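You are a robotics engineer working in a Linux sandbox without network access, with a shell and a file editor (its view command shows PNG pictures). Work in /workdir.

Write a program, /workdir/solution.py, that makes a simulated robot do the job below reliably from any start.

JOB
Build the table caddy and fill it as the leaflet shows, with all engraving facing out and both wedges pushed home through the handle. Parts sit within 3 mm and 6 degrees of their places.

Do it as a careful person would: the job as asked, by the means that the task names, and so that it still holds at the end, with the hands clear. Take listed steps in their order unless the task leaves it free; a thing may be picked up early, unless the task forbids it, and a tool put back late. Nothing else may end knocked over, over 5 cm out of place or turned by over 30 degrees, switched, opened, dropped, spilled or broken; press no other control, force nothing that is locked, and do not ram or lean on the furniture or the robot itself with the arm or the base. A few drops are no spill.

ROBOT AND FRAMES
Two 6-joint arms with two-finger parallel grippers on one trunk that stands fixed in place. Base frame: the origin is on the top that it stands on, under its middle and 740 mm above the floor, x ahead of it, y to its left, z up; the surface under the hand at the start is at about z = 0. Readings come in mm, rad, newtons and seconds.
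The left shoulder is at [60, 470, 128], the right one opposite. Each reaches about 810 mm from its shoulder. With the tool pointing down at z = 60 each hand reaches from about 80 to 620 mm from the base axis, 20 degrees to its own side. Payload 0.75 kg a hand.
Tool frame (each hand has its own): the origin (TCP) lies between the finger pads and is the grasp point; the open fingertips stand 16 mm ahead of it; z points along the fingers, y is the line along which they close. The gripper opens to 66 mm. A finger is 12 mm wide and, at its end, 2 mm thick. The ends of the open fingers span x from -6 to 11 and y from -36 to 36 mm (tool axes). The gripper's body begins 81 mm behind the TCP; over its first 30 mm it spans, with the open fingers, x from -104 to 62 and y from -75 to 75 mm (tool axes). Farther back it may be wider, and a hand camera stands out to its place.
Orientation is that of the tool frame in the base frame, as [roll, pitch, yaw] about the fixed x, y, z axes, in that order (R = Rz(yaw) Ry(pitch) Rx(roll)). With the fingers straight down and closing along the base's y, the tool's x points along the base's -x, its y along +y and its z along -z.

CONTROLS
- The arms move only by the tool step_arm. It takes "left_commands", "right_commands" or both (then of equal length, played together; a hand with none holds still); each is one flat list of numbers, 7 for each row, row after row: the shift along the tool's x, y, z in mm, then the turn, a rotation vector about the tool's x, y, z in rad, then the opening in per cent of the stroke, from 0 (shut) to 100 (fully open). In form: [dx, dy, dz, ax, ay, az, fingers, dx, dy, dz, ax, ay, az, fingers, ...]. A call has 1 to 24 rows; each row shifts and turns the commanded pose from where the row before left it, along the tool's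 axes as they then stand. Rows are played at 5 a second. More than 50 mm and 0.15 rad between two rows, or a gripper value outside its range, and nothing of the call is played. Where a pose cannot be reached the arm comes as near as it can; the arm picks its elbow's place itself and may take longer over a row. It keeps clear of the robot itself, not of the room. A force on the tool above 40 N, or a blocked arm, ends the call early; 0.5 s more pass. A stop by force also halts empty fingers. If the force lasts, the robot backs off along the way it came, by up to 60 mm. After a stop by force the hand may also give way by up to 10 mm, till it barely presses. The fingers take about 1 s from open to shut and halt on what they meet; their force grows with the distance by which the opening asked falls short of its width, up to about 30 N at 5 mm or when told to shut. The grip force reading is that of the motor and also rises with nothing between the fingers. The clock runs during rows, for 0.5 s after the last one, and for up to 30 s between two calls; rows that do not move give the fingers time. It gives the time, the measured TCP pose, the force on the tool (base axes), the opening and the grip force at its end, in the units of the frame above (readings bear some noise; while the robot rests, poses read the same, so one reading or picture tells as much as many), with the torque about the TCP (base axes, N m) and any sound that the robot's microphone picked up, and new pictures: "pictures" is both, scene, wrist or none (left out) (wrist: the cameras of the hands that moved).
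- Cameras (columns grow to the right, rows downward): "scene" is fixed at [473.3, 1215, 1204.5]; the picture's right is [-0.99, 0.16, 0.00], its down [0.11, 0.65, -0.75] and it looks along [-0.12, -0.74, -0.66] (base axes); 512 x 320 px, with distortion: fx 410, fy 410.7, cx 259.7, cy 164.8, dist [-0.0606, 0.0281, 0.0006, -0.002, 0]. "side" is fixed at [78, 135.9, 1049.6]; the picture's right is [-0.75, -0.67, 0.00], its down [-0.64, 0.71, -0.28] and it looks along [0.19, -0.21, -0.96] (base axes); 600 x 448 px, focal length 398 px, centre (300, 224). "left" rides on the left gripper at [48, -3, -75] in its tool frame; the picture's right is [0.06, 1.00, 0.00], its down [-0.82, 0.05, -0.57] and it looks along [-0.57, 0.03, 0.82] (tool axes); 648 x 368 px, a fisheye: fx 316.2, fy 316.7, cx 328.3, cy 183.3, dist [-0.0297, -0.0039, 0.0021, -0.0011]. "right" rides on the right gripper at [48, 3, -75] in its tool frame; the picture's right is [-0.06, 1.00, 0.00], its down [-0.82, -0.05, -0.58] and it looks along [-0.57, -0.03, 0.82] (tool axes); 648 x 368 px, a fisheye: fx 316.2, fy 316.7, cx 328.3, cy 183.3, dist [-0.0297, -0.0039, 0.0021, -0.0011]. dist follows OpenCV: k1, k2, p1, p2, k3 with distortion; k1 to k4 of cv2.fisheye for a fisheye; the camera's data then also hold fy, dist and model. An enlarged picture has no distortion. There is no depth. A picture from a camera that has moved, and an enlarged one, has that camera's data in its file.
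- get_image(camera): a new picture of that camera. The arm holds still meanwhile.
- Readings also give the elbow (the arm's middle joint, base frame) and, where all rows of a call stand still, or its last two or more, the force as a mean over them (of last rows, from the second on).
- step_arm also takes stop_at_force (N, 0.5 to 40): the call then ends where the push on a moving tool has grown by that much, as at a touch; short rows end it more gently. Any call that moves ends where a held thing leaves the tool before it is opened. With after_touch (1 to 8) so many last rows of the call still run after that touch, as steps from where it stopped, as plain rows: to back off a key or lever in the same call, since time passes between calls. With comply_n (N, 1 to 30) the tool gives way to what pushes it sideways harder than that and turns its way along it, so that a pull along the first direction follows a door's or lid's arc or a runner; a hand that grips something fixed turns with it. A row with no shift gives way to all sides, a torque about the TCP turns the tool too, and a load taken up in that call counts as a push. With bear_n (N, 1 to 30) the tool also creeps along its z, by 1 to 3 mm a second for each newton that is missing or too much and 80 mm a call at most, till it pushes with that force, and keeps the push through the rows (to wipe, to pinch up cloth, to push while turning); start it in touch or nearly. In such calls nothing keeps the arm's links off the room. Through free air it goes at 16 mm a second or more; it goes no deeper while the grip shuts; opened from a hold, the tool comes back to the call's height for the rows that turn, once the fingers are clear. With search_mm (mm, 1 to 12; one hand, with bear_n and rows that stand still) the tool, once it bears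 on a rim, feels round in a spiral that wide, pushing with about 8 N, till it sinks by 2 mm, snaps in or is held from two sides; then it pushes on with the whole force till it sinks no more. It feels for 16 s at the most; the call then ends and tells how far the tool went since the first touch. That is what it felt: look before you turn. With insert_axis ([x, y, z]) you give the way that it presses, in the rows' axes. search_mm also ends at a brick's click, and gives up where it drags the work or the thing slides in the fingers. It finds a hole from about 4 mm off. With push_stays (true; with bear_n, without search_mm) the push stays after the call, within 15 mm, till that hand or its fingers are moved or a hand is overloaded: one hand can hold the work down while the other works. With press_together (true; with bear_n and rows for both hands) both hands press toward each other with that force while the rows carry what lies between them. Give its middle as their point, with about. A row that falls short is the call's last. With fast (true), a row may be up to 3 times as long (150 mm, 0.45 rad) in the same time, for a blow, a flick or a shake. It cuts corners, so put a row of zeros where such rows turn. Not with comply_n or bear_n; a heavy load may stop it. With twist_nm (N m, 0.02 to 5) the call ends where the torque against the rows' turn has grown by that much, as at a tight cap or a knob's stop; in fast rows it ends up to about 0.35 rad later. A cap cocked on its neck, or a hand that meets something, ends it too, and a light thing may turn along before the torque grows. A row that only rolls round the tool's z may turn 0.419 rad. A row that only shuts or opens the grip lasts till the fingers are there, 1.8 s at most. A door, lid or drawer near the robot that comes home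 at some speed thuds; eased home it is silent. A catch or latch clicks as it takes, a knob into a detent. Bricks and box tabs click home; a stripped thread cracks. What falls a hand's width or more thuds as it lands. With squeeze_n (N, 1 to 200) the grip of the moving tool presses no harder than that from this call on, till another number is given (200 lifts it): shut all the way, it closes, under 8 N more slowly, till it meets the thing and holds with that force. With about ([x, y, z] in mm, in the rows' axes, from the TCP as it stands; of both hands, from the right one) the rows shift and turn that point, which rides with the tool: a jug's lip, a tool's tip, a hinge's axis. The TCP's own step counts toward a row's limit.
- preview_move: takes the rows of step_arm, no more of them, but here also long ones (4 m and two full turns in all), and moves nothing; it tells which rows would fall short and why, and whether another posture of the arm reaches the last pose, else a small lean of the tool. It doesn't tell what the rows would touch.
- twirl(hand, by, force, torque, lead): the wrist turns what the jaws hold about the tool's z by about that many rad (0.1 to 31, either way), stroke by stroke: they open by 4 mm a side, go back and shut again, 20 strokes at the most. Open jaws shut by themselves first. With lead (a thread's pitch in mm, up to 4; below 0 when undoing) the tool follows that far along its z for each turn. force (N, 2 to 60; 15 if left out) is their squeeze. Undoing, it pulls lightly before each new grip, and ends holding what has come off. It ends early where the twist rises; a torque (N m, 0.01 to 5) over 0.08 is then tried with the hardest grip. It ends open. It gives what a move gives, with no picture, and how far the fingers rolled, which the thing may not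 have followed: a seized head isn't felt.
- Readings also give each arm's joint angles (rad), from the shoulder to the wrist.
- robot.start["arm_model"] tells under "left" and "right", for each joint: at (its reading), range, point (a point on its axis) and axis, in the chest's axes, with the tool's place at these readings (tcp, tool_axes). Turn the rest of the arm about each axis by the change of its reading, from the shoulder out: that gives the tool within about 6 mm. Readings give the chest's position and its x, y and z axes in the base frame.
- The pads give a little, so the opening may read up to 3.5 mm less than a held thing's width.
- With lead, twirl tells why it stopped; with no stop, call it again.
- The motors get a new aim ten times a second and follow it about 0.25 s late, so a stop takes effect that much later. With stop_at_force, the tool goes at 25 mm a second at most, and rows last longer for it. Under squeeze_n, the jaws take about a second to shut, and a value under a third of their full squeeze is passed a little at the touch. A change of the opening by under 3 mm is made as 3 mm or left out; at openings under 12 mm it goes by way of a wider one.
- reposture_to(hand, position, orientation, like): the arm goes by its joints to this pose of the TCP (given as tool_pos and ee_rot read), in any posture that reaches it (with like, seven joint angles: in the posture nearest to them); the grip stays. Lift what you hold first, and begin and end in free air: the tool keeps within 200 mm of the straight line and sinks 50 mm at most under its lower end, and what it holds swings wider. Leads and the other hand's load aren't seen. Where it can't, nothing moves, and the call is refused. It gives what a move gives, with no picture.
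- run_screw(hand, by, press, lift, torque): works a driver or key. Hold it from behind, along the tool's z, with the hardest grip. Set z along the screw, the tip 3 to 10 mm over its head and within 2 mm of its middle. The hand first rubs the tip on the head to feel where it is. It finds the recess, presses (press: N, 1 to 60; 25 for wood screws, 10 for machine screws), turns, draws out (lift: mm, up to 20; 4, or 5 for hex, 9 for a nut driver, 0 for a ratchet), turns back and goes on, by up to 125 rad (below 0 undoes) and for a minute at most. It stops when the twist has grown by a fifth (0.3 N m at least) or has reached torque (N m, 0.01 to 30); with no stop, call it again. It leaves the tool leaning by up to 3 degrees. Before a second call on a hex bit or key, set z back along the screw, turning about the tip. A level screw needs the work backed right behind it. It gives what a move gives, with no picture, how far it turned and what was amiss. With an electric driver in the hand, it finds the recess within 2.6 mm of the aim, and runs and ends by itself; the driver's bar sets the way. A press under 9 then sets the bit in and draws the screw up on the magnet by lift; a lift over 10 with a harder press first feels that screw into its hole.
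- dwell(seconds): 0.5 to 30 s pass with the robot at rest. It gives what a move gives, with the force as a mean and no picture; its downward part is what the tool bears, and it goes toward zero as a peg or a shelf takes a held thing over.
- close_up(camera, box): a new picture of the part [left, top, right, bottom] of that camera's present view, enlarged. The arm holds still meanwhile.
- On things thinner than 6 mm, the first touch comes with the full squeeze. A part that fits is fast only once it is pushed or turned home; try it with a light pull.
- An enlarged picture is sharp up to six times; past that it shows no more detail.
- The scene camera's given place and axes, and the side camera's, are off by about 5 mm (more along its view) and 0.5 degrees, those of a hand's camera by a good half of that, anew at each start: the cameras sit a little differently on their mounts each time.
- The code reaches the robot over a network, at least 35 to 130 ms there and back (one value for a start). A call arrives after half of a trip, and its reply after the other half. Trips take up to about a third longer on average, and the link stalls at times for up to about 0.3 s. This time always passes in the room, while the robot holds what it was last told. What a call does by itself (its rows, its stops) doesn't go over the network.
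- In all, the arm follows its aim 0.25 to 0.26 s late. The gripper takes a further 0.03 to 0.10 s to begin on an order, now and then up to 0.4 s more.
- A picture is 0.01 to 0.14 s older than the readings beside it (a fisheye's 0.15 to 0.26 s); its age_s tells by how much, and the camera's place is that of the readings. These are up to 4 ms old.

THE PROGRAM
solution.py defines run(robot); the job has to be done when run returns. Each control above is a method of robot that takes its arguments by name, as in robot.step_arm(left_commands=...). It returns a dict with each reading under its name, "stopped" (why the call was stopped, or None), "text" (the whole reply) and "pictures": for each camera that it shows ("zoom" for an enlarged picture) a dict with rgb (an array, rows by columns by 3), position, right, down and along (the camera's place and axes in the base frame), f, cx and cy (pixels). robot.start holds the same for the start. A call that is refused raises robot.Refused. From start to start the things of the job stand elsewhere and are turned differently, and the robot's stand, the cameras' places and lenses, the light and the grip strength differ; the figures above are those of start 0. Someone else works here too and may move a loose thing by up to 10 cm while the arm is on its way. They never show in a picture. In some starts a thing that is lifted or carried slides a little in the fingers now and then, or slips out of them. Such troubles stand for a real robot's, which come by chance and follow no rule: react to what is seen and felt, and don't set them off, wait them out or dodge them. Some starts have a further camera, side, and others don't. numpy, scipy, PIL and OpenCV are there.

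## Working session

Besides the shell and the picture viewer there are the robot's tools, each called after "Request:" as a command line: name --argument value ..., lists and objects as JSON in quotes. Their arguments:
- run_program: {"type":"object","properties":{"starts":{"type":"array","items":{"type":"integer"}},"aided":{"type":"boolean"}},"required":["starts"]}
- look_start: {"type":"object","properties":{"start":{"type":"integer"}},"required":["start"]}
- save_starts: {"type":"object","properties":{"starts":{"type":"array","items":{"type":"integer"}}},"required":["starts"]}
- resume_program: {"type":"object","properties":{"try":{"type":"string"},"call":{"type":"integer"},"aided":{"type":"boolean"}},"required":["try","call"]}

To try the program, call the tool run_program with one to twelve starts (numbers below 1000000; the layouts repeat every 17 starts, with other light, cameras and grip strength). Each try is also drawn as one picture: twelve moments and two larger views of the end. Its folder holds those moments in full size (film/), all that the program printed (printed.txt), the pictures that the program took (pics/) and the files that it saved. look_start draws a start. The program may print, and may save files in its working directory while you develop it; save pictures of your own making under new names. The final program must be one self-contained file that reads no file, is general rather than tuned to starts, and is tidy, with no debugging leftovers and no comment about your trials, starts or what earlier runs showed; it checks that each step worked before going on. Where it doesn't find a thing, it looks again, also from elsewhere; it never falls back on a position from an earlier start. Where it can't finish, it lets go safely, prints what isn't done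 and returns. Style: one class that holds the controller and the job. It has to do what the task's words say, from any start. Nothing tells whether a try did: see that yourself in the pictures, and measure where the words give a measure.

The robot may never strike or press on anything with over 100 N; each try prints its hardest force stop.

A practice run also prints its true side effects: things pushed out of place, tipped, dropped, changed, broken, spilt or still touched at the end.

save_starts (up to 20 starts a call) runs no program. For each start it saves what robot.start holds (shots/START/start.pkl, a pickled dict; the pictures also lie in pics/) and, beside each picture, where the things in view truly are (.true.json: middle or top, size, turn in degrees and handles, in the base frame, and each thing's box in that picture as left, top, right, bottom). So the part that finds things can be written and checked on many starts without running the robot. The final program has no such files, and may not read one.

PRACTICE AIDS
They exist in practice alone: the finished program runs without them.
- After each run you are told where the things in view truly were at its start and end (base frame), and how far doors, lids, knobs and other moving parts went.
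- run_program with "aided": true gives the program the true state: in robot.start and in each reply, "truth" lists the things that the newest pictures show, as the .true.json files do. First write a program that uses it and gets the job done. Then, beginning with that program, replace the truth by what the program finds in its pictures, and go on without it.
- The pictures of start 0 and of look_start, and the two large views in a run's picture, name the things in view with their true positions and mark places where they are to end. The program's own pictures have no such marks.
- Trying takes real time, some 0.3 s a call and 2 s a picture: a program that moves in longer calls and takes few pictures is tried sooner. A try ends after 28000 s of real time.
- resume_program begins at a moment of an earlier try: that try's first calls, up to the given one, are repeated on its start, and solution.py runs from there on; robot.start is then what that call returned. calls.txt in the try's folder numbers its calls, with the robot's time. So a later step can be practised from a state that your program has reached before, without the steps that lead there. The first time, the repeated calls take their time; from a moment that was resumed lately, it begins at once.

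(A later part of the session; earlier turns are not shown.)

View /workdir/v/a.png

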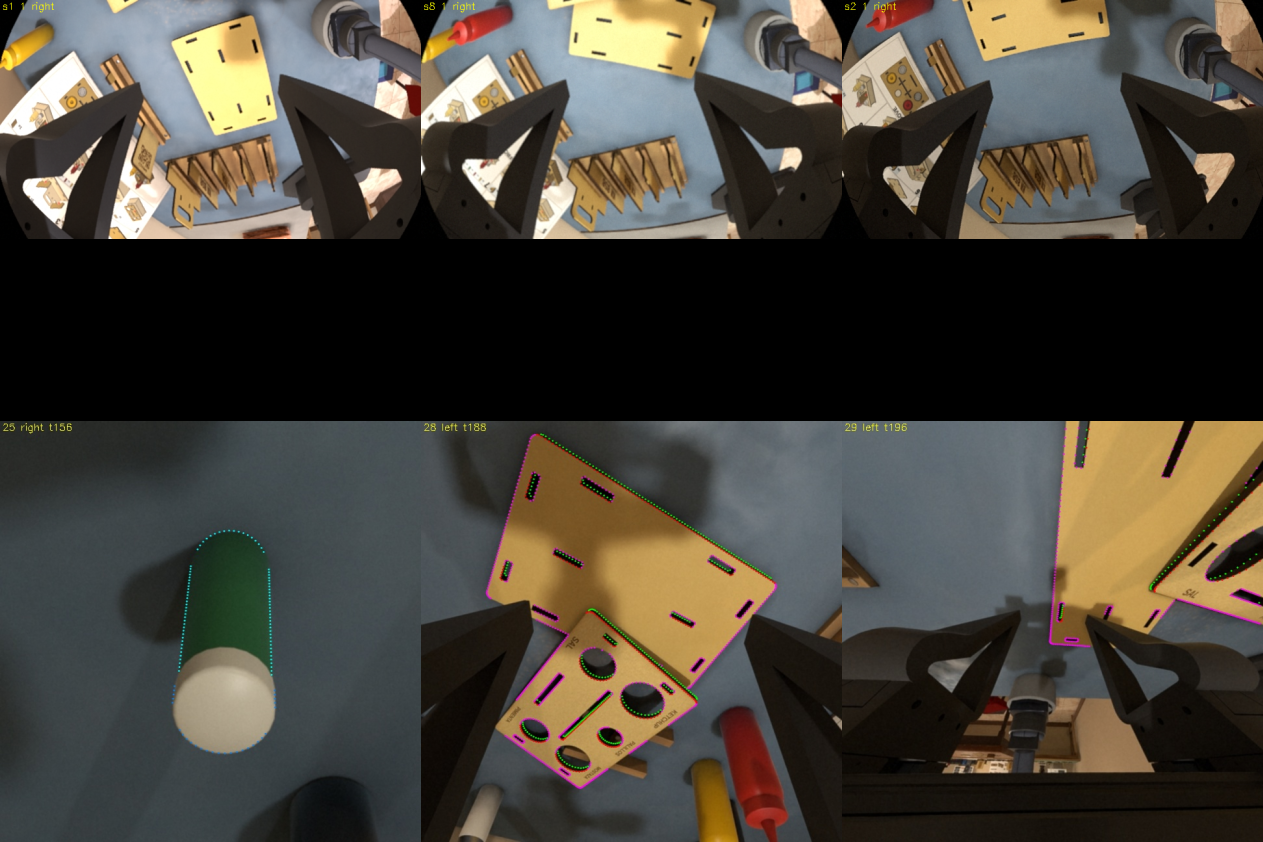

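```bash
cd /workdir && wc -l src/*.py && cat src/a_geometry.py src/b_shapes.py
```

```text
  223 src/a_geometry.py
  208 src/b2_models.py
  112 src/b_shapes.py
  156 src/c_pictures.py
  262 src/d_estimate.py
  270 src/e_motion.py
  248 src/f_handling.py
  167 src/g_finding.py
  187 src/h_job.py
    3 src/z_run.py
 1836 total
"""Builds the table caddy and fills it.

The hand cameras fit outline models of the parts to their pictures. One Kalman filter holds the
poses of all things together with the calibration of both arms, so that every picture also tells
where the fingers truly are. Lengths are in mm, poses are 4 x 4 matrices, and a twist is a shift
followed by a rotation vector.
"""
import itertools
from types import SimpleNamespace as Record

import cv2
import numpy as np
from scipy.linalg import block_diag
from scipy.sparse.csgraph import dijkstra
from scipy.spatial import ConvexHull
from scipy.spatial.transform import Rotation

DEG = np.pi / 180
X, Y, Z = np.eye(3)


# ---------------------------------------------------------------- poses

def rot(vector):
    return cv2.Rodrigues(np.array(vector, float))[0]


def rotvec(R):
    axis = np.array([R[2, 1] - R[1, 2], R[0, 2] - R[2, 0], R[1, 0] - R[0, 1]]) / 2
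    sine, cosine = np.linalg.norm(axis), (np.trace(R) - 1) / 2
    if cosine < -0.99:
        return Rotation.from_matrix(R).as_rotvec()
    return axis * np.arctan2(sine, cosine) / max(sine, 1e-12)


def pose(R=None, p=(0, 0, 0)):
    T = np.eye(4)
    T[:3, 3] = p
    if R is not None:
        T[:3, :3] = R
    return T


def shift(x=0.0, y=0.0, z=0.0):
    return pose(None, (x, y, z))


def turn(axis, degrees):
    return pose(rot(np.eye(3)["xyz".index(axis)] * degrees * DEG))


def inv(T):
    return pose(T[:3, :3].T, -T[:3, :3].T @ T[:3, 3])


def apply(T, points):
    return np.asarray(points, float) @ T[:3, :3].T + T[:3, 3]


def screw(twist):
    return pose(rot(twist[3:]), rot(twist[3:] / 2) @ twist[:3])


def gap(A, B):
    """The step from pose A to pose B, in A's axes."""
    D = inv(A) @ B
    return np.r_[D[:3, 3], rotvec(D[:3, :3])]


def span(A, B):
    """How far apart two poses are, counting a turn by the way it moves a hand's length."""
    step = gap(A, B)
    return np.linalg.norm(step[:3]) + 150 * np.linalg.norm(step[3:])


def blend(A, B, share):
    step = gap(A, B) * share
    return A @ pose(rot(step[3:]), step[:3])


def adjoint(T):
    R, (x, y, z) = T[:3, :3], T[:3, 3]
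    A = np.zeros((6, 6))
    A[:3, :3] = A[3:, 3:] = R
    A[:3, 3:] = np.array([[0, -z, y], [z, 0, -x], [-y, x, 0]]) @ R
    return A


def unit(v):
    return v / (np.linalg.norm(v, axis=-1, keepdims=True) + 1e-12)


def heading(v):
    return np.arctan2(v[1], v[0]) / DEG


DOWN = turn("y", 180)
UPRIGHT = turn("x", 90)


# ---------------------------------------------------------------- convex solids

def lattice(xs, ys, zs):
    return np.array(list(itertools.product(xs, ys, zs)), float)


def corners(x0, x1, y0, y1, z0, z1):
    return lattice((x0, x1), (y0, y1), (z0, z1))


def solid(points, step=8.0):
    """A convex solid: ten bounding planes, and points along its edges."""
    points = np.unique(np.array(points, float), axis=0)
    planes = np.unique(np.round(ConvexHull(points).equations, 6) + 0.0, axis=0)
    on = np.abs(points @ planes[:, :3].T + planes[:, 3]) < 1e-2
    rim = [np.linspace(points[i], points[j], int(np.linalg.norm(points[i] - points[j]) / step) + 2)
           for i, j in itertools.combinations(range(len(points)), 2) if (on[i] & on[j]).sum() >= 2]
    return Record(planes=np.resize(planes, (10, 4)), points=np.unique(np.vstack(rim), axis=0))


def block(*limits, step=8.0):
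    return solid(corners(*limits), step)


def column(radius, z0, z1, top=None):
    angles = np.arange(8) * 45 * DEG
    return solid([(1.04 * r * np.cos(a), 1.04 * r * np.sin(a), z)
                  for r, z in ((radius, z0), (top or radius, z1)) for a in angles])


def placed(T, solids):
    """The planes of solids that stand at T, as an array of solids by planes by 4."""
    return np.array([s.planes for s in solids]) @ inv(T)


def gather(parts):
    """The planes and the points of (pose, solids) pairs."""
    return Record(planes=np.vstack([placed(T, solids) for T, solids in parts]),
                  points=np.vstack([apply(T, s.points) for T, solids in parts for s in solids]))


def distances(planes, points):
    """How far each point lies outside the nearest solid."""
    flat = planes.reshape(-1, 4).astype(np.float32)
    heights = flat[:, :3] @ points.T.astype(np.float32) + flat[:, 3:]
    return heights.reshape(len(planes), 10, len(points)).max(1).min(0)


def blocked(planes, eye, points, margin):
    """Which points are hidden from the eye by a solid."""
    start = (planes[..., :3] @ eye + planes[..., 3] - margin)[..., None]
    end = planes[..., :3] @ points.T + planes[..., 3:] - margin
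    near = ~((start > 0) & (end > 0)).any(1).all(1)
    start, end = start[near], end[near]
    where = start / np.where(np.abs(start - end) < 1e-9, 1e-9, start - end)
    enter = np.where(start > end, where, 0).max(1)
    leave = np.where(start < end, where, 1).min(1)
    return (enter < leave).any(0)


# ---------------------------------------------------------------- the arms

HANDS = ("left", "right")
OTHER = {"left": "right", "right": "left"}
SHOULDER = {"left": np.array([60.0, 470, 128]), "right": np.array([60.0, -470, 128])}
ELBOW, FOREARM, TOOL = np.array([59.55, 0, 300]), 300.0, 199.7
JOINT_LOW = np.array([-2.6, -1.3, 0.42, -2.3, 0.25, -3.0])
JOINT_HIGH = np.array([2.6, 1.18, 2.9, 2.3, 2.15, 3.0])
STROKE = 66.0
TIP, PAD = 16.0, 2.5

FINGER = solid([*corners(-3.5, 8.5, 0, 2, TIP, TIP), *corners(-26, 32, 5, 29, -40, -58)], 4.0)
PALM = [block(-22, 27, -75, 75, -96, -76), block(-20, 25, -48, 48, -76, -56),
        block(-108, -55, -27, 27, -137, -86), block(42, 64, -13, 13, -98, -76),
        block(-60, 27, -35, 35, -205, -96, step=20)]
UPPER_ARM = [block(-35, 80, -45, 45, 60, 335, step=40)]
LOWER_ARM = [block(-32, 32, -38, 38, -30, FOREARM + 25, step=25)]


def arm_frames(hand, q):
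    """The frames of the six joints and of the tool."""
    frames, T = [], pose(None, SHOULDER[hand])
    links = (0, 0, ELBOW, (0, 0, FOREARM), 0, 0)
    for angle, axis, link in zip(q, (2, 1, 1, 2, 1, 2), links):
        T = T @ pose(rot(np.eye(3)[axis] * angle), link)
        frames.append(T)
    return frames + [T @ shift(z=TOOL)]


def arm_joints(hand, T):
    """The joint angles for a tool pose, with the elbow up and the wrist bent forward."""
    x, y, z = T[:3, 3] - TOOL * T[:3, 2] - SHOULDER[hand]
    upper, crook = np.linalg.norm(ELBOW), np.arctan2(ELBOW[0], ELBOW[2])
    cosine = (x * x + y * y + z * z - upper ** 2 - FOREARM ** 2) / (2 * upper * FOREARM)
    bend = np.arccos(np.clip(cosine, -1, 1))
    waist = np.arctan2(y, x)
    lean = (np.arctan2(np.hypot(x, y), z) - crook
            - np.arctan2(FOREARM * np.sin(bend), upper + FOREARM * np.cos(bend)))
    M = (rot((0, 0, waist)) @ rot((0, lean + bend + crook, 0))).T @ T[:3, :3]
    return np.array([waist, lean, bend + crook, np.arctan2(M[1, 2], M[0, 2]),
                     np.arccos(np.clip(M[2, 2], -1, 1)), np.arctan2(M[2, 1], -M[2, 0])])


def joint_twists(frames):
    """The tool's twist about the base's origin for a turn of each joint."""
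    axes = np.array([T[:3, k] for T, k in zip(frames, (2, 1, 1, 2, 1, 2))])
    return np.vstack([np.cross([T[:3, 3] for T in frames[:6]], axes).T, axes.T])


def joint_loads(frames, twists):
    """The moment of the arm's weight about each joint, in kg m."""
    masses = np.array([apply(frames[1], ELBOW / 2), apply(frames[2], (0, 0, FOREARM / 2)),
                       apply(frames[6], (-10, 0, -110))])
    rise = twists[2] + masses[:, 1:2] * twists[3] - masses[:, 0:1] * twists[4]
    carried = np.array([[1, 1, 0, 0, 0, 0], [1, 1, 1, 0, 0, 0], [1, 1, 1, 1, 1, 1]])
    return -0.8 * (rise * carried).sum(0) / 1000


def gripper(tool, opening):
    """The (pose, solids) pairs of a gripper, the fingers first."""
    return [(tool @ np.diag([1.0, side, 1, 1]) @ shift(y=opening / 2), [FINGER]) for side in (1, -1)] + [(tool, PALM)]


# ---------------------------------------------------------------- the things

THICK = 5.6
BASE_THICK, BASE_TOP = 10.2, 10.5
WALL = 50.0


def arc(x, y, radius, start, end, count=7):
    angles = np.linspace(start, end, count) * DEG
    return list(zip(x + radius * np.cos(angles), y + radius * np.sin(angles)))


def slot(x, y, width, height):
    return [(x + sx * width / 2, y + sy * height / 2) for sx, sy in ((-1, -1), (1, -1), (1, 1), (-1, 1))]


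def hole(x, y, diameter):
    return arc(x, y, diameter / 2, 0, 350, 36)


def tab(x, width, y, length):
    side = np.sign(length) * width / 2
    return [(x + side, y), (x + side, y + length), (x - side, y + length), (x - side, y)]


def mirrored(half):
    return half + [(-x, y) for x, y in half[::-1]]


def plate(outline, holes=(), boxes=None, sharp=(-999, 999), thick=THICK):
    """A flat part in its x-y plane. Its edges are bevelled, and so left out, beyond `sharp` in y."""
    loops = [np.array(outline, float)] + [np.array(h, float)[::-1] for h in holes]
    low, high = loops[0].min(0), loops[0].max(0)
    mask = np.zeros(((high - low + 16) * 2).astype(int)[::-1], np.uint8)
    cv2.fillPoly(mask, [np.round((loop - low + 8) * 32).astype(np.int32) for loop in loops], 1, shift=4)
    depth = (cv2.distanceTransform(mask, cv2.DIST_L2, 3) - cv2.distanceTransform(1 - mask, cv2.DIST_L2, 3)) / 2
    points, normals = [], []
    for loop in loops:
        for a, b in zip(loop, np.roll(loop, -1, 0)):
            length = np.linalg.norm(b - a)
            count = max(1, int(length / 2.5)) if length > 1.2 else 0
            for p in a + (np.arange(count)[:, None] + 0.5) / max(count, 1) * (b - a):
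                if sharp[0] < p[1] < sharp[1]:
                    points.append((*p, 0))
                    normals.append(((b - a)[1] / length, (a - b)[0] / length, 0))
    boxes = boxes or [(low[0], high[0], low[1], high[1])]
    shape = Record(flat=True, profile=None, points=np.array(points), normals=np.array(normals), depth=depth, low=low,
                   high=high, thick=thick, middle=np.r_[(low + high) / 2, 0],
                   solids=[block(*b, -thick / 2, thick / 2, step=6.0) for b in boxes])
    grid = lattice(*np.linspace(low - 7, high + 7, 13).T, [0])
    shape.covered, shape.beside = (grid[side * inside(shape, grid[:, :2]) > 2.5] for side in (1, -1))
    return shape


def inside(shape, xy):
    """How deep points lie inside a plate's outline."""
    index = np.clip(np.round((xy - shape.low + 8) * 2).astype(int), 0, np.array(shape.depth.shape[::-1]) - 1)
    return shape.depth[index[..., 1], index[..., 0]]


def plate_cuts(shape, eye, points, margin):
    """Which sight lines meet a plate before their point, and which meet it behind."""
    rays = points - eye
    limits = np.array([np.r_[shape.low - 2, -shape.thick / 2], np.r_[shape.high + 2, shape.thick / 2]])
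    cuts = (limits[:, None] - eye) / np.where(np.abs(rays) < 1e-9, 1e-9, rays)
    enter, leave = np.maximum(cuts.min(0).max(1), 0), cuts.max(0).min(1)
    where = np.linspace(enter, leave, 6)
    met = (enter < leave) & (inside(shape, eye[:2] + where[..., None] * rays[:, :2]) > -margin)
    return (met & (where < 0.998)).any(0), (met & (where >= 0.998)).any(0)


FACE_ON_RIM, FACE_ON_GROUND, RIM_ON_GROUND, BODY, CAP = range(5)


def plate_edges(shape, eye):
    """The edges that the eye sees: points, tangents, outward directions and kinds."""
    P, N = shape.points, shape.normals
    tangents = np.cross((0, 0, 1), N)
    up = np.array([0, 0, np.copysign(1, eye[2])])
    face, back = P + up * shape.thick / 2, P - up * shape.thick / 2
    rim = ((eye - P) * N).sum(1) > 0
    if abs(eye[2]) < 0.1 * np.linalg.norm(eye - shape.middle):
        probe = P[:, None, :2] + unit(eye - P)[:, None, :2] * np.arange(3, 150, 6)[:, None]
        rim &= (inside(shape, probe) < 0).all(1) & ((unit(eye - P) * N).sum(1) > 0.3)
        outward = np.repeat([up, -up], rim.sum(), 0)
        return (np.vstack([face[rim], back[rim]]), np.vstack([tangents[rim]] * 2), outward,
                np.full(len(outward), RIM_ON_GROUND))
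    share = (face[:, 2] - eye[2]) / (back[:, 2] - eye[2])
    clear = rim & (inside(shape, eye[:2] + share[:, None] * (back - eye)[:, :2]) < -0.8)
    return (np.vstack([face, back[clear]]), np.vstack([tangents, tangents[clear]]), np.vstack([N, N[clear]]),
            np.r_[np.where(clear, FACE_ON_RIM, FACE_ON_GROUND), np.full(clear.sum(), RIM_ON_GROUND)])


BOARD = [p for k, (x, y) in enumerate(((101, 61), (-101, 61), (-101, -61), (101, -61)))
         for p in arc(x, y, 5, 90 * k, 90 * k + 90)]
BASE = plate(BOARD, [slot(x, y, 24.5, 5.85) for x in (-55, 55) for y in (-56, 0, 56)]
             + [slot(x, y, 5.85, 18.5) for x in (-96, 96) for y in (-35, 35)], thick=BASE_THICK)
DECK = plate(BOARD, [slot(x, y, 6.1, 14.6) for x in (-96, 96) for y in (-35, 35)]
             + [slot(0, 0, 100.7, 6.25), slot(0, -47, 56.5, 6.7), hole(0, 37, 29)]
             + [hole(x, y, d) for x in (-66, 66) for y, d in ((-28, 36.3), (28.5, 44.3))])
HANDLE = plate(mirrored(tab(55, 24, 0, -8) + [(92.45, 0), (92.45, WALL), (49.9, WALL)] + arc(35.9, 109, 14, 0, 90)
                        + [(35.9, 125)]),
               [arc(24.5, 95.8, 11.5, -90, 90, 9) + arc(-24.5, 95.8, 11.5, 90, 270, 9)]
               + [slot(x, 61.6, 6.1, 13.6) for x in (-24, 24)],
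               [(-92.45, 92.45, -8, WALL), (-50, 50, WALL, 125)], (-5.5, 122.5))
LONG_WALL = plate(mirrored(tab(55, 24, 0, -8) + [(92.45, 0), (92.45, WALL)]), sharp=(-5.5, 999))
END_WALL = plate(mirrored(tab(35, 18, 0, -8) + [(58.9, 0), (58.9, WALL)] + tab(35, 14, WALL, 6)),
                 sharp=(-5.5, 53.5))
PLAQUE = plate(mirrored([(27.5, 0)] + arc(22.5, 107, 5, 0, 90)), sharp=(2.5, 999))
WEDGE = plate([(-16, 0), (20, 0), (20, 11.5), (0, 13), (0, 32), (-16, 32)], boxes=[(-16, 0, 0, 32), (0, 20, 0, 13)])
```

```bash
cd /workdir && cat src/b2_models.py src/c_pictures.py
```

```text
def turned(*profile):
    """A round thing standing on its origin, from (radius, bottom, top) sections. It is searched for from its x."""
    height = profile[-1][2]
    radius, levels = profile[0][0], np.linspace(0.1, 0.85, 4) * profile[0][2]
    return Record(flat=False, profile=profile, radius=radius, middle=np.array([0, 0, height / 2]),
                  solids=[column(*section) for section in profile],
                  covered=np.vstack([lattice([0], [-0.6 * radius, 0.6 * radius], levels), [(0.7 * radius, 0, 4)] * 2]),
                  beside=np.vstack([lattice([0], [-radius - 8, radius + 8], levels), (radius + 2, 0, -7)]))


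def round_edges(shape, eye):
    """The outline of a round thing as the eye sees it, in the form of plate_edges."""
    bearing, away = np.arctan2(eye[1], eye[0]), np.hypot(eye[0], eye[1])
    edges = []
    for (radius, bottom, top), kind in zip(shape.profile, (BODY, CAP)):
        half = np.arccos(min(radius / away, 1))
        for angle in (bearing - half, bearing + half) if half > 0.5 else ():
            out = np.array([np.cos(angle), np.sin(angle), 0])
            edges += [(*radius * out + z * Z, *Z, *out, kind) for z in np.arange(bottom + 4, top - 2, 2.0)]
        z, end = (bottom + 0.7, -Z) if kind == BODY else (top - 0.7, Z)
        for angle in bearing + np.pi * ((eye - z * Z) @ end > 0) + np.linspace(-1.1, 1.1, 18):
            out = np.array([np.cos(angle), np.sin(angle), 0])
            edges.append((*(radius - 0.7) * out + z * Z, *np.cross(Z, out), *out + end, kind))
    edges = np.reshape(edges, (-1, 10))
    return edges[:, :3], edges[:, 3:6], edges[:, 6:9], edges[:, 9].astype(int)


def fixture(solids, covered=(), beside=()):
    """A thing to keep off. It is found by the points that it covers, and those just beside it."""
    return Record(flat=False, profile=None, solids=solids, middle=np.zeros(3), covered=np.array(covered),
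                  beside=np.array(beside))


BOTTLE = turned((21, 0, 102), (18, 104, 120), (6, 120, 146))
SHAKER = turned((17, 0, 72), (16, 72, 85), (11, 85, 88))
DISPENSER = turned((12.6, 0, 72), (13.3, 72, 86.5))
SHAPES = {
    "base": BASE, "handle": HANDLE, "first end wall": END_WALL, "second end wall": END_WALL,
    "far long wall": LONG_WALL, "near long wall": LONG_WALL, "deck": DECK,
    "first wedge": WEDGE, "second wedge": WEDGE, "plaque": PLAQUE,
    "salt": SHAKER, "pepper": SHAKER, "toothpicks": DISPENSER, "ketchup": BOTTLE, "mustard": BOTTLE,
    "racks": fixture([block(-128, 128, -80, 80, 0, 24), block(70, 120, -370, -160, 0, 8),
                      block(83, 107, -370, -160, 0, 24),
                      block(-92, 22, -576, -564, 0, 19), block(-92, 22, -506, -494, 0, 19)],
                     [*lattice([-118, -83, 0, 83, 118], [-68, -60, 60, 68], [8]),
                      *lattice([82, 108], [-360, -310, -240, -170], [8])],
                     [*lattice([-83, -28, 28, 83], [-90, 90], [0]), *lattice([-142], [-50, 0, 50], [0]),
                      *lattice([60], [-360, -310, -240, -170], [0]), *lattice([95], [-382, -148], [0])]),
    "walls": fixture([block(380, 900, -1500, 900, 0, 900, step=4000),
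                      block(-900, 900, -1500, -875, 0, 900, step=4000)]),
    "leaflet": fixture([solid([*corners(-98, 98, -211, 211, 0, 0), *corners(0, 0, -211, 211, 268, 268)])],
                       [*lattice([-94], np.linspace(-202, 202, 9), [10]), *lattice([-80], [-202, 202], [50])],
                       [*lattice([-106], np.linspace(-202, 202, 9), [0]), *lattice([-94, -80], [-222, 222], [0])]),
}
MAST = [column(50, 0, 80),
        solid([*corners(-50, 28, -30, 30, 80, 80), *corners(-260, -140, -30, 30, 800, 800)], 20)]
TABLE = [(np.eye(4), [block(-2000, 2000, -2000, 2000, -100, 0, step=4000)])]
STAND = [(np.eye(4), MAST)] + [(shift(*SHOULDER[hand][:2]), [column(100, 0, 40)]) for hand in HANDS]
UNEXPLORED = {"table": block(-2000, 2000, -2000, 2000, -900, 150, step=4000),
              "back": block(480, 2000, -350, 350, 0, 900, step=4000),
              "side": block(-2000, 2000, -2000, -570, 0, 900, step=4000)}
CONDIMENTS = ("salt", "pepper", "toothpicks", "ketchup", "mustard")
TINTS = {"salt": (0.5, 0, 0.5), "pepper": (-0.4, -0.4, -0.2), "toothpicks": (-1.2, 2, -0.8), "ketchup": (1, -1, 0),
         "mustard": (0, 1, -1)}

# Bounds on log(red / green), log(green / blue) and log(green), each less the table's.
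WOOD = ((0.2, 0.33, -9), (0.6, 0.95, 9))
COLOURS = {"salt": ((0.09, 0.06, -0.6), (0.3, 0.35, 9)), "pepper": ((-0.1, -0.1, -9), (0.35, 0.45, -0.85)),
           "toothpicks": ((-9, 0.2, -9), (-0.22, 9, 9)), "ketchup": ((0.75, -9, -9), (9, 9, 9)),
           "mustard": ((0.25, 0.95, -9), (0.7, 9, 9)), "leaflet": ((0.09, 0.06, 0), (0.3, 0.35, 9))}
WEDGES = ("second wedge", "first wedge")
ORDER = ("handle", "first end wall", "second end wall", "near long wall", "far long wall", "deck", *WEDGES,
         *CONDIMENTS, "plaque")

# Where each part stands in the racks, and where the leaflet has it on the base.
IN_RACK = {name: shift(x, y, z) @ turn("z", -90) @ UPRIGHT for name, (x, y, z) in {
    "handle": (110, 0, 16), "first end wall": (-110, 0, 16), "second end wall": (-55, 0, 16),
    "far long wall": (0, 0, 16), "near long wall": (55, 0, 16),
    "first wedge": (95, -345, 8), "second wedge": (95, -280, 8), "plaque": (95, -195, 8)}.items()}
SPARE_SLOT = shift(55, 20, 8) @ turn("z", -90) @ UPRIGHT
ON_RAILS = shift(-35, -535, 20 + THICK / 2) @ turn("z", -90)
TOP = shift(z=BASE_THICK / 2)
ON_BASE = {
    "base": np.eye(4),
    "handle": TOP @ UPRIGHT,
    "first end wall": TOP @ shift(x=-96) @ turn("z", 90) @ UPRIGHT,
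    "second end wall": TOP @ shift(x=96) @ turn("z", 90) @ UPRIGHT,
    "far long wall": TOP @ shift(y=56) @ turn("z", 180) @ UPRIGHT,
    "near long wall": TOP @ shift(y=-56) @ UPRIGHT,
    "deck": TOP @ shift(z=WALL + THICK / 2),
    "first wedge": TOP @ shift(-24, -THICK / 2, WALL + THICK) @ turn("z", 90) @ UPRIGHT,
    "second wedge": TOP @ shift(24, -THICK / 2, WALL + THICK) @ turn("z", 90) @ UPRIGHT,
    "salt": TOP @ shift(-66, -28), "pepper": TOP @ shift(66, -28), "toothpicks": TOP @ shift(0, 37),
    "ketchup": TOP @ shift(-66, 28.5), "mustard": TOP @ shift(66, 28.5),
    "plaque": TOP @ shift(y=-47) @ UPRIGHT,
}
SITE = shift(226, 8, BASE_TOP - BASE_THICK / 2) @ turn("z", 180)
WORK_SPACE = block(-160, 160, -110, 110, -5, 200)
ENGRAVED = {"far long wall": (45, 15, 38), "near long wall": (45, 15, 38), "plaque": (18, 45, 100)}


def stances(name):
    """The ways that a thing may rest on the table."""
    shape = SHAPES[name]
    if shape.profile:
        return [np.eye(4), shift(z=shape.radius) @ turn("y", 90) @ shift(*-shape.middle)]
    if name in IN_RACK:
        return [shift(z=shape.thick / 2) @ turn("y", flip) @ shift(*-shape.middle) for flip in (0, 180)]
    return [shift(z={"base": SITE[2, 3], "deck": 22}.get(name, 0))]


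def pinches(places, y, tilts):
    """(Cost, grasp) pairs that pinch a standing plate from above, with the fingertips at x, y."""
    return [(abs(tilt - tilts[0]) / 10, shift(x, y) @ turn("z", tilt) @ UPRIGHT @ turn("z", roll) @ shift(-PAD, 0, -TIP))
            for x in places for tilt in tilts for roll in (0, 180)]


def web_pinches(places, thick, depth):
    """(Cost, grasp) pairs that pinch a lying plate between one of its holes and its edge."""
    return [(0, shift(x, y, thick / 2 - depth) @ turn("z", roll) @ DOWN @ shift(-PAD, 0, -TIP))
            for x, y in places for roll in (0, 180)]


def gate(level, corner=(0, 0), edge=0.0, tilt=0.0, inset=0.0, play=0.6, sides=(1, -1, 1, -1)):
    """An opening that a part meets at a level short of its place, with an edge of some length.

    The part is tilted for a corner to lead. That corner is set in by `inset`, dipped by `depth`, and slid to
    the opening's end, which lies at most `play` beyond. It is deeper than `drop` once all the edge is in.
    The sides tell which corner leads in each attempt, with 0 for neither.
    """
    slope = edge * np.sin(tilt * DEG)
    return Record(level=level, corner=np.array([*corner, 0.0]), tilt=tilt, inset=inset, play=play, sides=sides,
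                  depth=np.clip(0.8 * slope, 0.3, 4), drop=max(slope + 0.6, 2.2))


def handling(hand, host, grasps, clear, feet, gates, views, twins=(), width=THICK, room=18, squeeze=200, back=Y,
             aside=(0, 0, 0)):
    """How a part is handled.

    The host is the part that guides it in, and `back` is its own axis along which it would come out. The fingers
    open by `room` more than its width, and are off it `clear` further back. The views are bearings and tilts to
    watch it from, and the twins are the turns that leave it looking the same. It has room to swerve towards
    `aside`, in its own frame, on its way in.
    """
    return Record(hand=hand, host=host, grasps=grasps, clear=clear, feet=np.array(feet, float), gates=gates,
                  views=views, twins=[np.eye(4), *twins], width=width, opening=min(width + room, STROKE),
                  squeeze=squeeze, back=back, aside=np.array(aside))


def condiment_handling(shape, height):
    spins = [turn("z", angle) for angle in range(0, 360, 20)]
    grasps = [(abs(tilt) / 10, shift(z=height) @ spin @ turn("y", tilt) @ DOWN @ shift(-PAD))
              for tilt in (0, 8, -8, 16, -16, 30, -30, 45, -45, 60, -60) for spin in spins]
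    grasps += [(8, shift(z=height - 25) @ spin @ turn("y", tilt) @ DOWN @ shift(-PAD, 0, shape.radius - 21))
               for tilt in (65, -65, 80, -80, 95, -95) for spin in spins]
    return handling("right", "deck", grasps, 34, [(0, 0, 0)], [gate(WALL + THICK)], [(-140, 50), (-50, 50)], spins[1:],
                    2 * shape.radius, 24, 15, Z)


def both(x, y, z=0):
    return [(-x, y, z), (x, y, z)]


LEANS = (0, 10, -10, 20, -20, 30, -30, 40, -40)
FLIP = [turn("y", 180)]
END_GATES = [gate(8, (44, -8), 18, 6.5, 1.8)]
LONG_GATES = [gate(WALL, (92.45, 0), 185, 3.5, 3, 1.5), gate(8, (67, -8), 24, 2, 0.7, sides=(0, 0, 1, 0, -1))]
HANDLING = {name: how for names, how in [
    (["base"], handling("left", None, web_pinches(itertools.product((-55, 55), (-62.5, 62.5)), BASE_THICK, 5), 9,
                        both(0, 0), [], [], [turn("z", 180)], 7, 5.5)),
    (["handle"], handling("left", "base", pinches([0], 105, LEANS), 24, both(67, -8),
                          [gate(8, (67, -8), 24, 6.5, 1.8)], [(60, 55), (145, 55)], FLIP)),
    (["first end wall"], handling("left", "base", pinches([-20, 20], 30, LEANS), 30, both(44, -8), END_GATES,
                                  [(150, 55), (120, 50)], FLIP, aside=-Z)),
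    (["second end wall"], handling("left", "base", pinches([-20, 20], 30, LEANS), 30, both(44, -8), END_GATES,
                                   [(120, 50), (60, 55)], FLIP, aside=Z)),
    (["far long wall"], handling("left", "base", pinches([0], 38, LEANS), 16, both(67, -8), LONG_GATES,
                                 [(60, 55), (145, 55)], aside=-Z)),
    (["near long wall"], handling("left", "base", pinches([0], 38, LEANS), 16, both(67, -8), LONG_GATES,
                                  [(100, 25), (150, 35)], aside=-Z)),
    (["deck"], handling("right", "handle", web_pinches([(0, 58.2)], THICK, THICK + 1.5), 12, both(40, 0, -THICK / 2),
                        [gate(125 - WALL)], [(-120, 55), (-35, 55)], [], 15.5, 12, back=Z)),
    (WEDGES, handling("left", "handle", pinches([-7], 23, (45, 50, 40, 55)), 18, [(20, 0, 0), (0, 13, 0)],
                      [gate(20)], [(175, 45), (150, 35)], back=-X, aside=Y)),
    (["plaque"], handling("left", "deck", pinches([0], 88, LEANS), 28, both(27.5, 0),
                          [gate(WALL + THICK, (27.5, 0), 55, 4, 1.8, 1.0)], [(120, 35), (165, 45)])),
    (["salt", "pepper"], condiment_handling(SHAKER, 82)),
    (["toothpicks"], condiment_handling(DISPENSER, 82)),
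    (["ketchup", "mustard"], condiment_handling(BOTTLE, 93)),
] for name in names}


def spread(*values):
    """Three lengths in mm and three angles in degrees."""
    return np.array(values) * [1, 1, 1, DEG, DEG, DEG]


PLAY = spread(0.5, 0.5, 0.5, 0.12, 0.12, 0.12)
SIGHT = spread(0.06, 0.06, 0.8, 0.25, 0.25, 0.04)
TRUST = np.array([1.0, 0.7, 0.3, 0.5, 0.25])
LEVERS = np.array([550, 550, 400, 220, 220, 110])
RUN_UP = np.array([1.0, -1.8, -1.5, -1.4, 1.4, 1.6]) * DEG
PARKED = {hand: shift(330, 380 * side, 300) @ turn("z", -20 * side) @ DOWN for hand, side in zip(HANDS, (1, -1))}
SCANS = {"left": [(330, 245), (430, 120), (330, 20)],
         "right": [(200, -120), (400, -100), (520, -230), (570, -400), (420, -520), (220, -520), (330, -300)]}
MARGIN, ARM_MARGIN = 20.0, 10.0


# ---------------------------------------------------------------- pictures

def camera_pose(picture):
    axes = np.array([picture["right"], picture["down"], picture["along"]], float).T
    return pose(Rotation.from_matrix(axes).as_matrix(), picture["position"])


def make_lens(picture):
    return Record(focal=np.array([picture["f"], picture.get("fy", picture["f"])]),
                  centre=np.array([picture["cx"], picture["cy"]]) - 0.5, size=np.array(picture["rgb"].shape[1::-1]),
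                  fisheye=picture["dist"] if picture.get("model") == "fisheye" else None)


def make_view(picture, hand):
    rgb = picture["rgb"].astype(np.float32)
    rgb, linear = (cv2.GaussianBlur(image, (0, 0), 0.7) for image in (rgb, (rgb / 255) ** 2.2))
    return Record(hand=hand, rgb=rgb, linear=linear, edges={}, **vars(make_lens(picture)))


def project(view, points):
    """Pixels of points given in the camera's frame."""
    x, y, z = points[..., 0], points[..., 1], points[..., 2]
    if view.fisheye is None:
        scale = 1 / np.maximum(z, 1e-3)
    else:
        radius = np.hypot(x, y) + 1e-9
        angle, k = np.arctan2(radius, z), view.fisheye
        square = np.minimum(angle * angle, 2.0)
        scale = angle * (1 + square * (k[0] + square * (k[1] + square * (k[2] + square * k[3])))) / radius
    return np.stack([x * scale, y * scale], -1) * view.focal + view.centre


def in_frame(view, pixels, border=4):
    within = ((pixels > border) & (pixels < view.size - 1 - border)).all(-1)
    if view.fisheye is not None:
        within &= np.linalg.norm(pixels - view.centre, axis=-1) < 315
    return within


def sample(image, pixels):
    grid = pixels.astype(np.float32)
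    return cv2.remap(image, grid[..., 0], grid[..., 1], cv2.INTER_LINEAR, borderMode=cv2.BORDER_REPLICATE)


def woodiness(rgb):
    return rgb @ np.float32([0.55, 0.5, -0.8])


def edge_lines(view, points, tangents, outward):
    """Edge points in the camera's frame: their pixels, outward normals, and shift along these per mm."""
    pixels = project(view, points)
    slope = np.stack([(project(view, points + step) - pixels) * 100 for step in np.eye(3) / 100], -1)
    along = np.einsum("nij,nj->ni", slope, tangents)
    normals = unit(np.c_[along[:, 1], -along[:, 0]])
    gradients = np.einsum("ni,nij->nj", normals, slope)
    sign = np.where((gradients * outward).sum(1) < 0, -1, 1)[:, None]
    return pixels, normals * sign, gradients * sign


def seek_edges(view, pixels, normals, kinds, reach):
    """How far along its normal each edge lies in the picture, and how clear it is (0 to 1)."""
    steps = np.arange(-reach - 1.5, reach + 1.6, 0.5)
    rgb = sample(view.rgb, pixels[:, None] + steps[:, None] * normals[:, None])
    wood, light = woodiness(rgb), rgb.mean(2)
    kinds = kinds[:, None]
    change = np.where(kinds == RIM_ON_GROUND, light[:, 2:] - light[:, :-2], wood[:, :-2] - wood[:, 2:])
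    if (kinds >= BODY).any():
        change = np.where(kinds >= BODY, np.linalg.norm(rgb[:, 2:] - rgb[:, :-2], axis=2) * 0.7, change)
    middle, steps = change[:, 1:-1], steps[2:-2]
    contrast = np.minimum(middle / (light[:, 2:-2] + 25), 0.2)
    peak = (middle >= change[:, :-2]) & (middle > change[:, 2:]) & (middle > 3)
    score = np.where(peak, contrast, 0) * np.exp(-(steps / reach) ** 2)
    rows, best = np.arange(len(pixels)), score.argmax(1)
    offsets, fine = steps[best], np.arange(-2.5, 2.6, 0.5)
    for _ in range(2):
        linear = sample(view.linear, pixels[:, None] + (offsets[:, None] + fine)[..., None] * normals[:, None])
        rise = np.einsum("nkc,nc->nk", linear[:, 2:] - linear[:, :-2], linear[:, -2] - linear[:, 1])
        weights = np.maximum(rise, 0) ** 2 + 1e-20
        offsets = offsets + weights @ fine[1:-1] / weights.sum(1)
    return offsets, np.where(score[rows, best] > 0, np.clip(contrast[rows, best] / 0.08, 0, 1), 0)


def sight_noise(middle):
    """The covariance of the error that one picture makes in a thing's twist: most of it is in depth."""
    sight = unit(middle)
    frame = adjoint(pose(rot(np.cross((0, 0, 1), sight)), middle))
    return frame @ np.diag(SIGHT ** 2) @ frame.T


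def edge_distances(view, tint):
    """For 16 directions, each pixel's distance to an edge where a tint, or else wood, ends in that direction."""
    if tint not in view.edges:
        level = np.log(view.rgb + 12) @ np.float32(tint) if tint else np.log(np.maximum(woodiness(view.rgb), 0) + 25)
        gx, gy = (cv2.Sobel(level, cv2.CV_32F, *d) for d in ((1, 0), (0, 1)))
        found = cv2.Canny((gx * 500).astype(np.int16), (gy * 500).astype(np.int16), 120, 240, L2gradient=True) > 0
        sector = np.arctan2(-gy[found], -gx[found]) * 8 / np.pi
        view.edges[tint] = np.empty((16, *found.shape), np.float32)
        for k in range(16):
            free = np.ones(found.shape, np.uint8)
            free[found] = np.abs((sector - k + 8) % 16 - 8) > 0.9
            view.edges[tint][k] = cv2.distanceTransform(free, cv2.DIST_L2, 3)
    return view.edges[tint]


def sight_lines(view):
    """The direction that each cell of 8 by 8 pixels of a fisheye picture sees, in the camera's frame."""
    cells = np.stack(np.meshgrid(np.arange(4, view.size[0], 8), np.arange(4, view.size[1], 8)), -1)
    bent = (cells - view.centre) / view.focal
    radius = np.linalg.norm(bent, axis=2, keepdims=True)
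    angle = radius / (1 + view.fisheye[0] * radius ** 2)
    return np.dstack([unit(bent) * np.sin(angle), np.cos(angle)]), in_frame(view, cells, 0)


def make_scan(view, camera, arms):
    """A whole picture made ready for searching: its colours as they differ from the table's."""
    rays, framed = sight_lines(view)
    rays, eye = rays @ camera[:3, :3].T, camera[:3, 3]
    ends = eye + rays * eye[2] / np.maximum(-rays[..., 2:], 0.2)
    free = framed & ~blocked(arms, eye, ends.reshape(-1, 3), 2.0).reshape(framed.shape)
    tones = np.log(view.rgb + 6) @ np.float32([[1, 0, 0], [-1, 1, 1], [0, -1, 0]])
    ground = tones[4::8, 4::8][free & (np.abs(ends[..., :2] - [280, 0]) < [240, 560]).all(-1)]
    warmth = ground[:, 0] + ground[:, 1]
    table = np.median(ground[warmth <= np.quantile(warmth, 0.3)], axis=0)
    return Record(view=view, camera=camera, ends=ends, free=free, tones=tones - table)


def evidence(scan, colour, screens):
    """For each pixel, 1 where it has the colour, 0 where it hasn't, and -1 where a known thing hides the table."""
    hidden = blocked(screens, scan.camera[:3, 3], scan.ends.reshape(-1, 3), 1.0).reshape(scan.free.shape)
    hidden = np.kron(hidden | ~scan.free, np.ones((8, 8), bool))
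    marks = np.where(hidden, -1, ((scan.tones > colour[0]) & (scan.tones < colour[1])).all(-1))
    marks[[0, -1]] = marks[:, [0, -1]] = -1
    return marks


def likeness(shape, stance, places, scans, marks):
    """How well the scans show a thing at each of some places (x, y and heading), from 0 to 1."""
    R = Rotation.from_rotvec(places[:, 2:] * Z).as_matrix()
    origins, R = R @ stance[:3, 3] + places * [1, 1, 0], R @ stance[:3, :3]
    probes, split = np.vstack([shape.covered, shape.beside]), [0, len(shape.covered)]
    hits, seen = np.zeros((2, len(places), 2))
    for scan, image in zip(scans, marks):
        sights, axes = origins - scan.camera[:3, 3], R.copy()
        if shape.profile:
            axes[..., 1] = unit(np.cross(sights, R[..., 2]))
            axes[..., 0] = np.cross(axes[..., 1], R[..., 2])
        points = (probes @ axes.transpose(0, 2, 1) + sights[:, None]) @ scan.camera[:3, :3]
        pixels = np.clip(project(scan.view, points.astype(np.float32)) + 0.5, 0, scan.view.size - 1).astype(int)
        values = image[pixels[..., 1], pixels[..., 0]]
        weights = np.minimum(400 / np.linalg.norm(sights, axis=1, keepdims=True), 1) ** 4
        hits += weights * np.add.reduceat(values > 0, split, axis=1, dtype=int)
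        seen += weights * np.add.reduceat(values >= 0, split, axis=1, dtype=int)
    doubt = 0.15 * np.array([len(shape.covered), len(shape.beside)])
    return hits[:, 0] / (seen + doubt)[:, 0] * ((seen - hits) / (seen + doubt))[:, 1] ** 2
```

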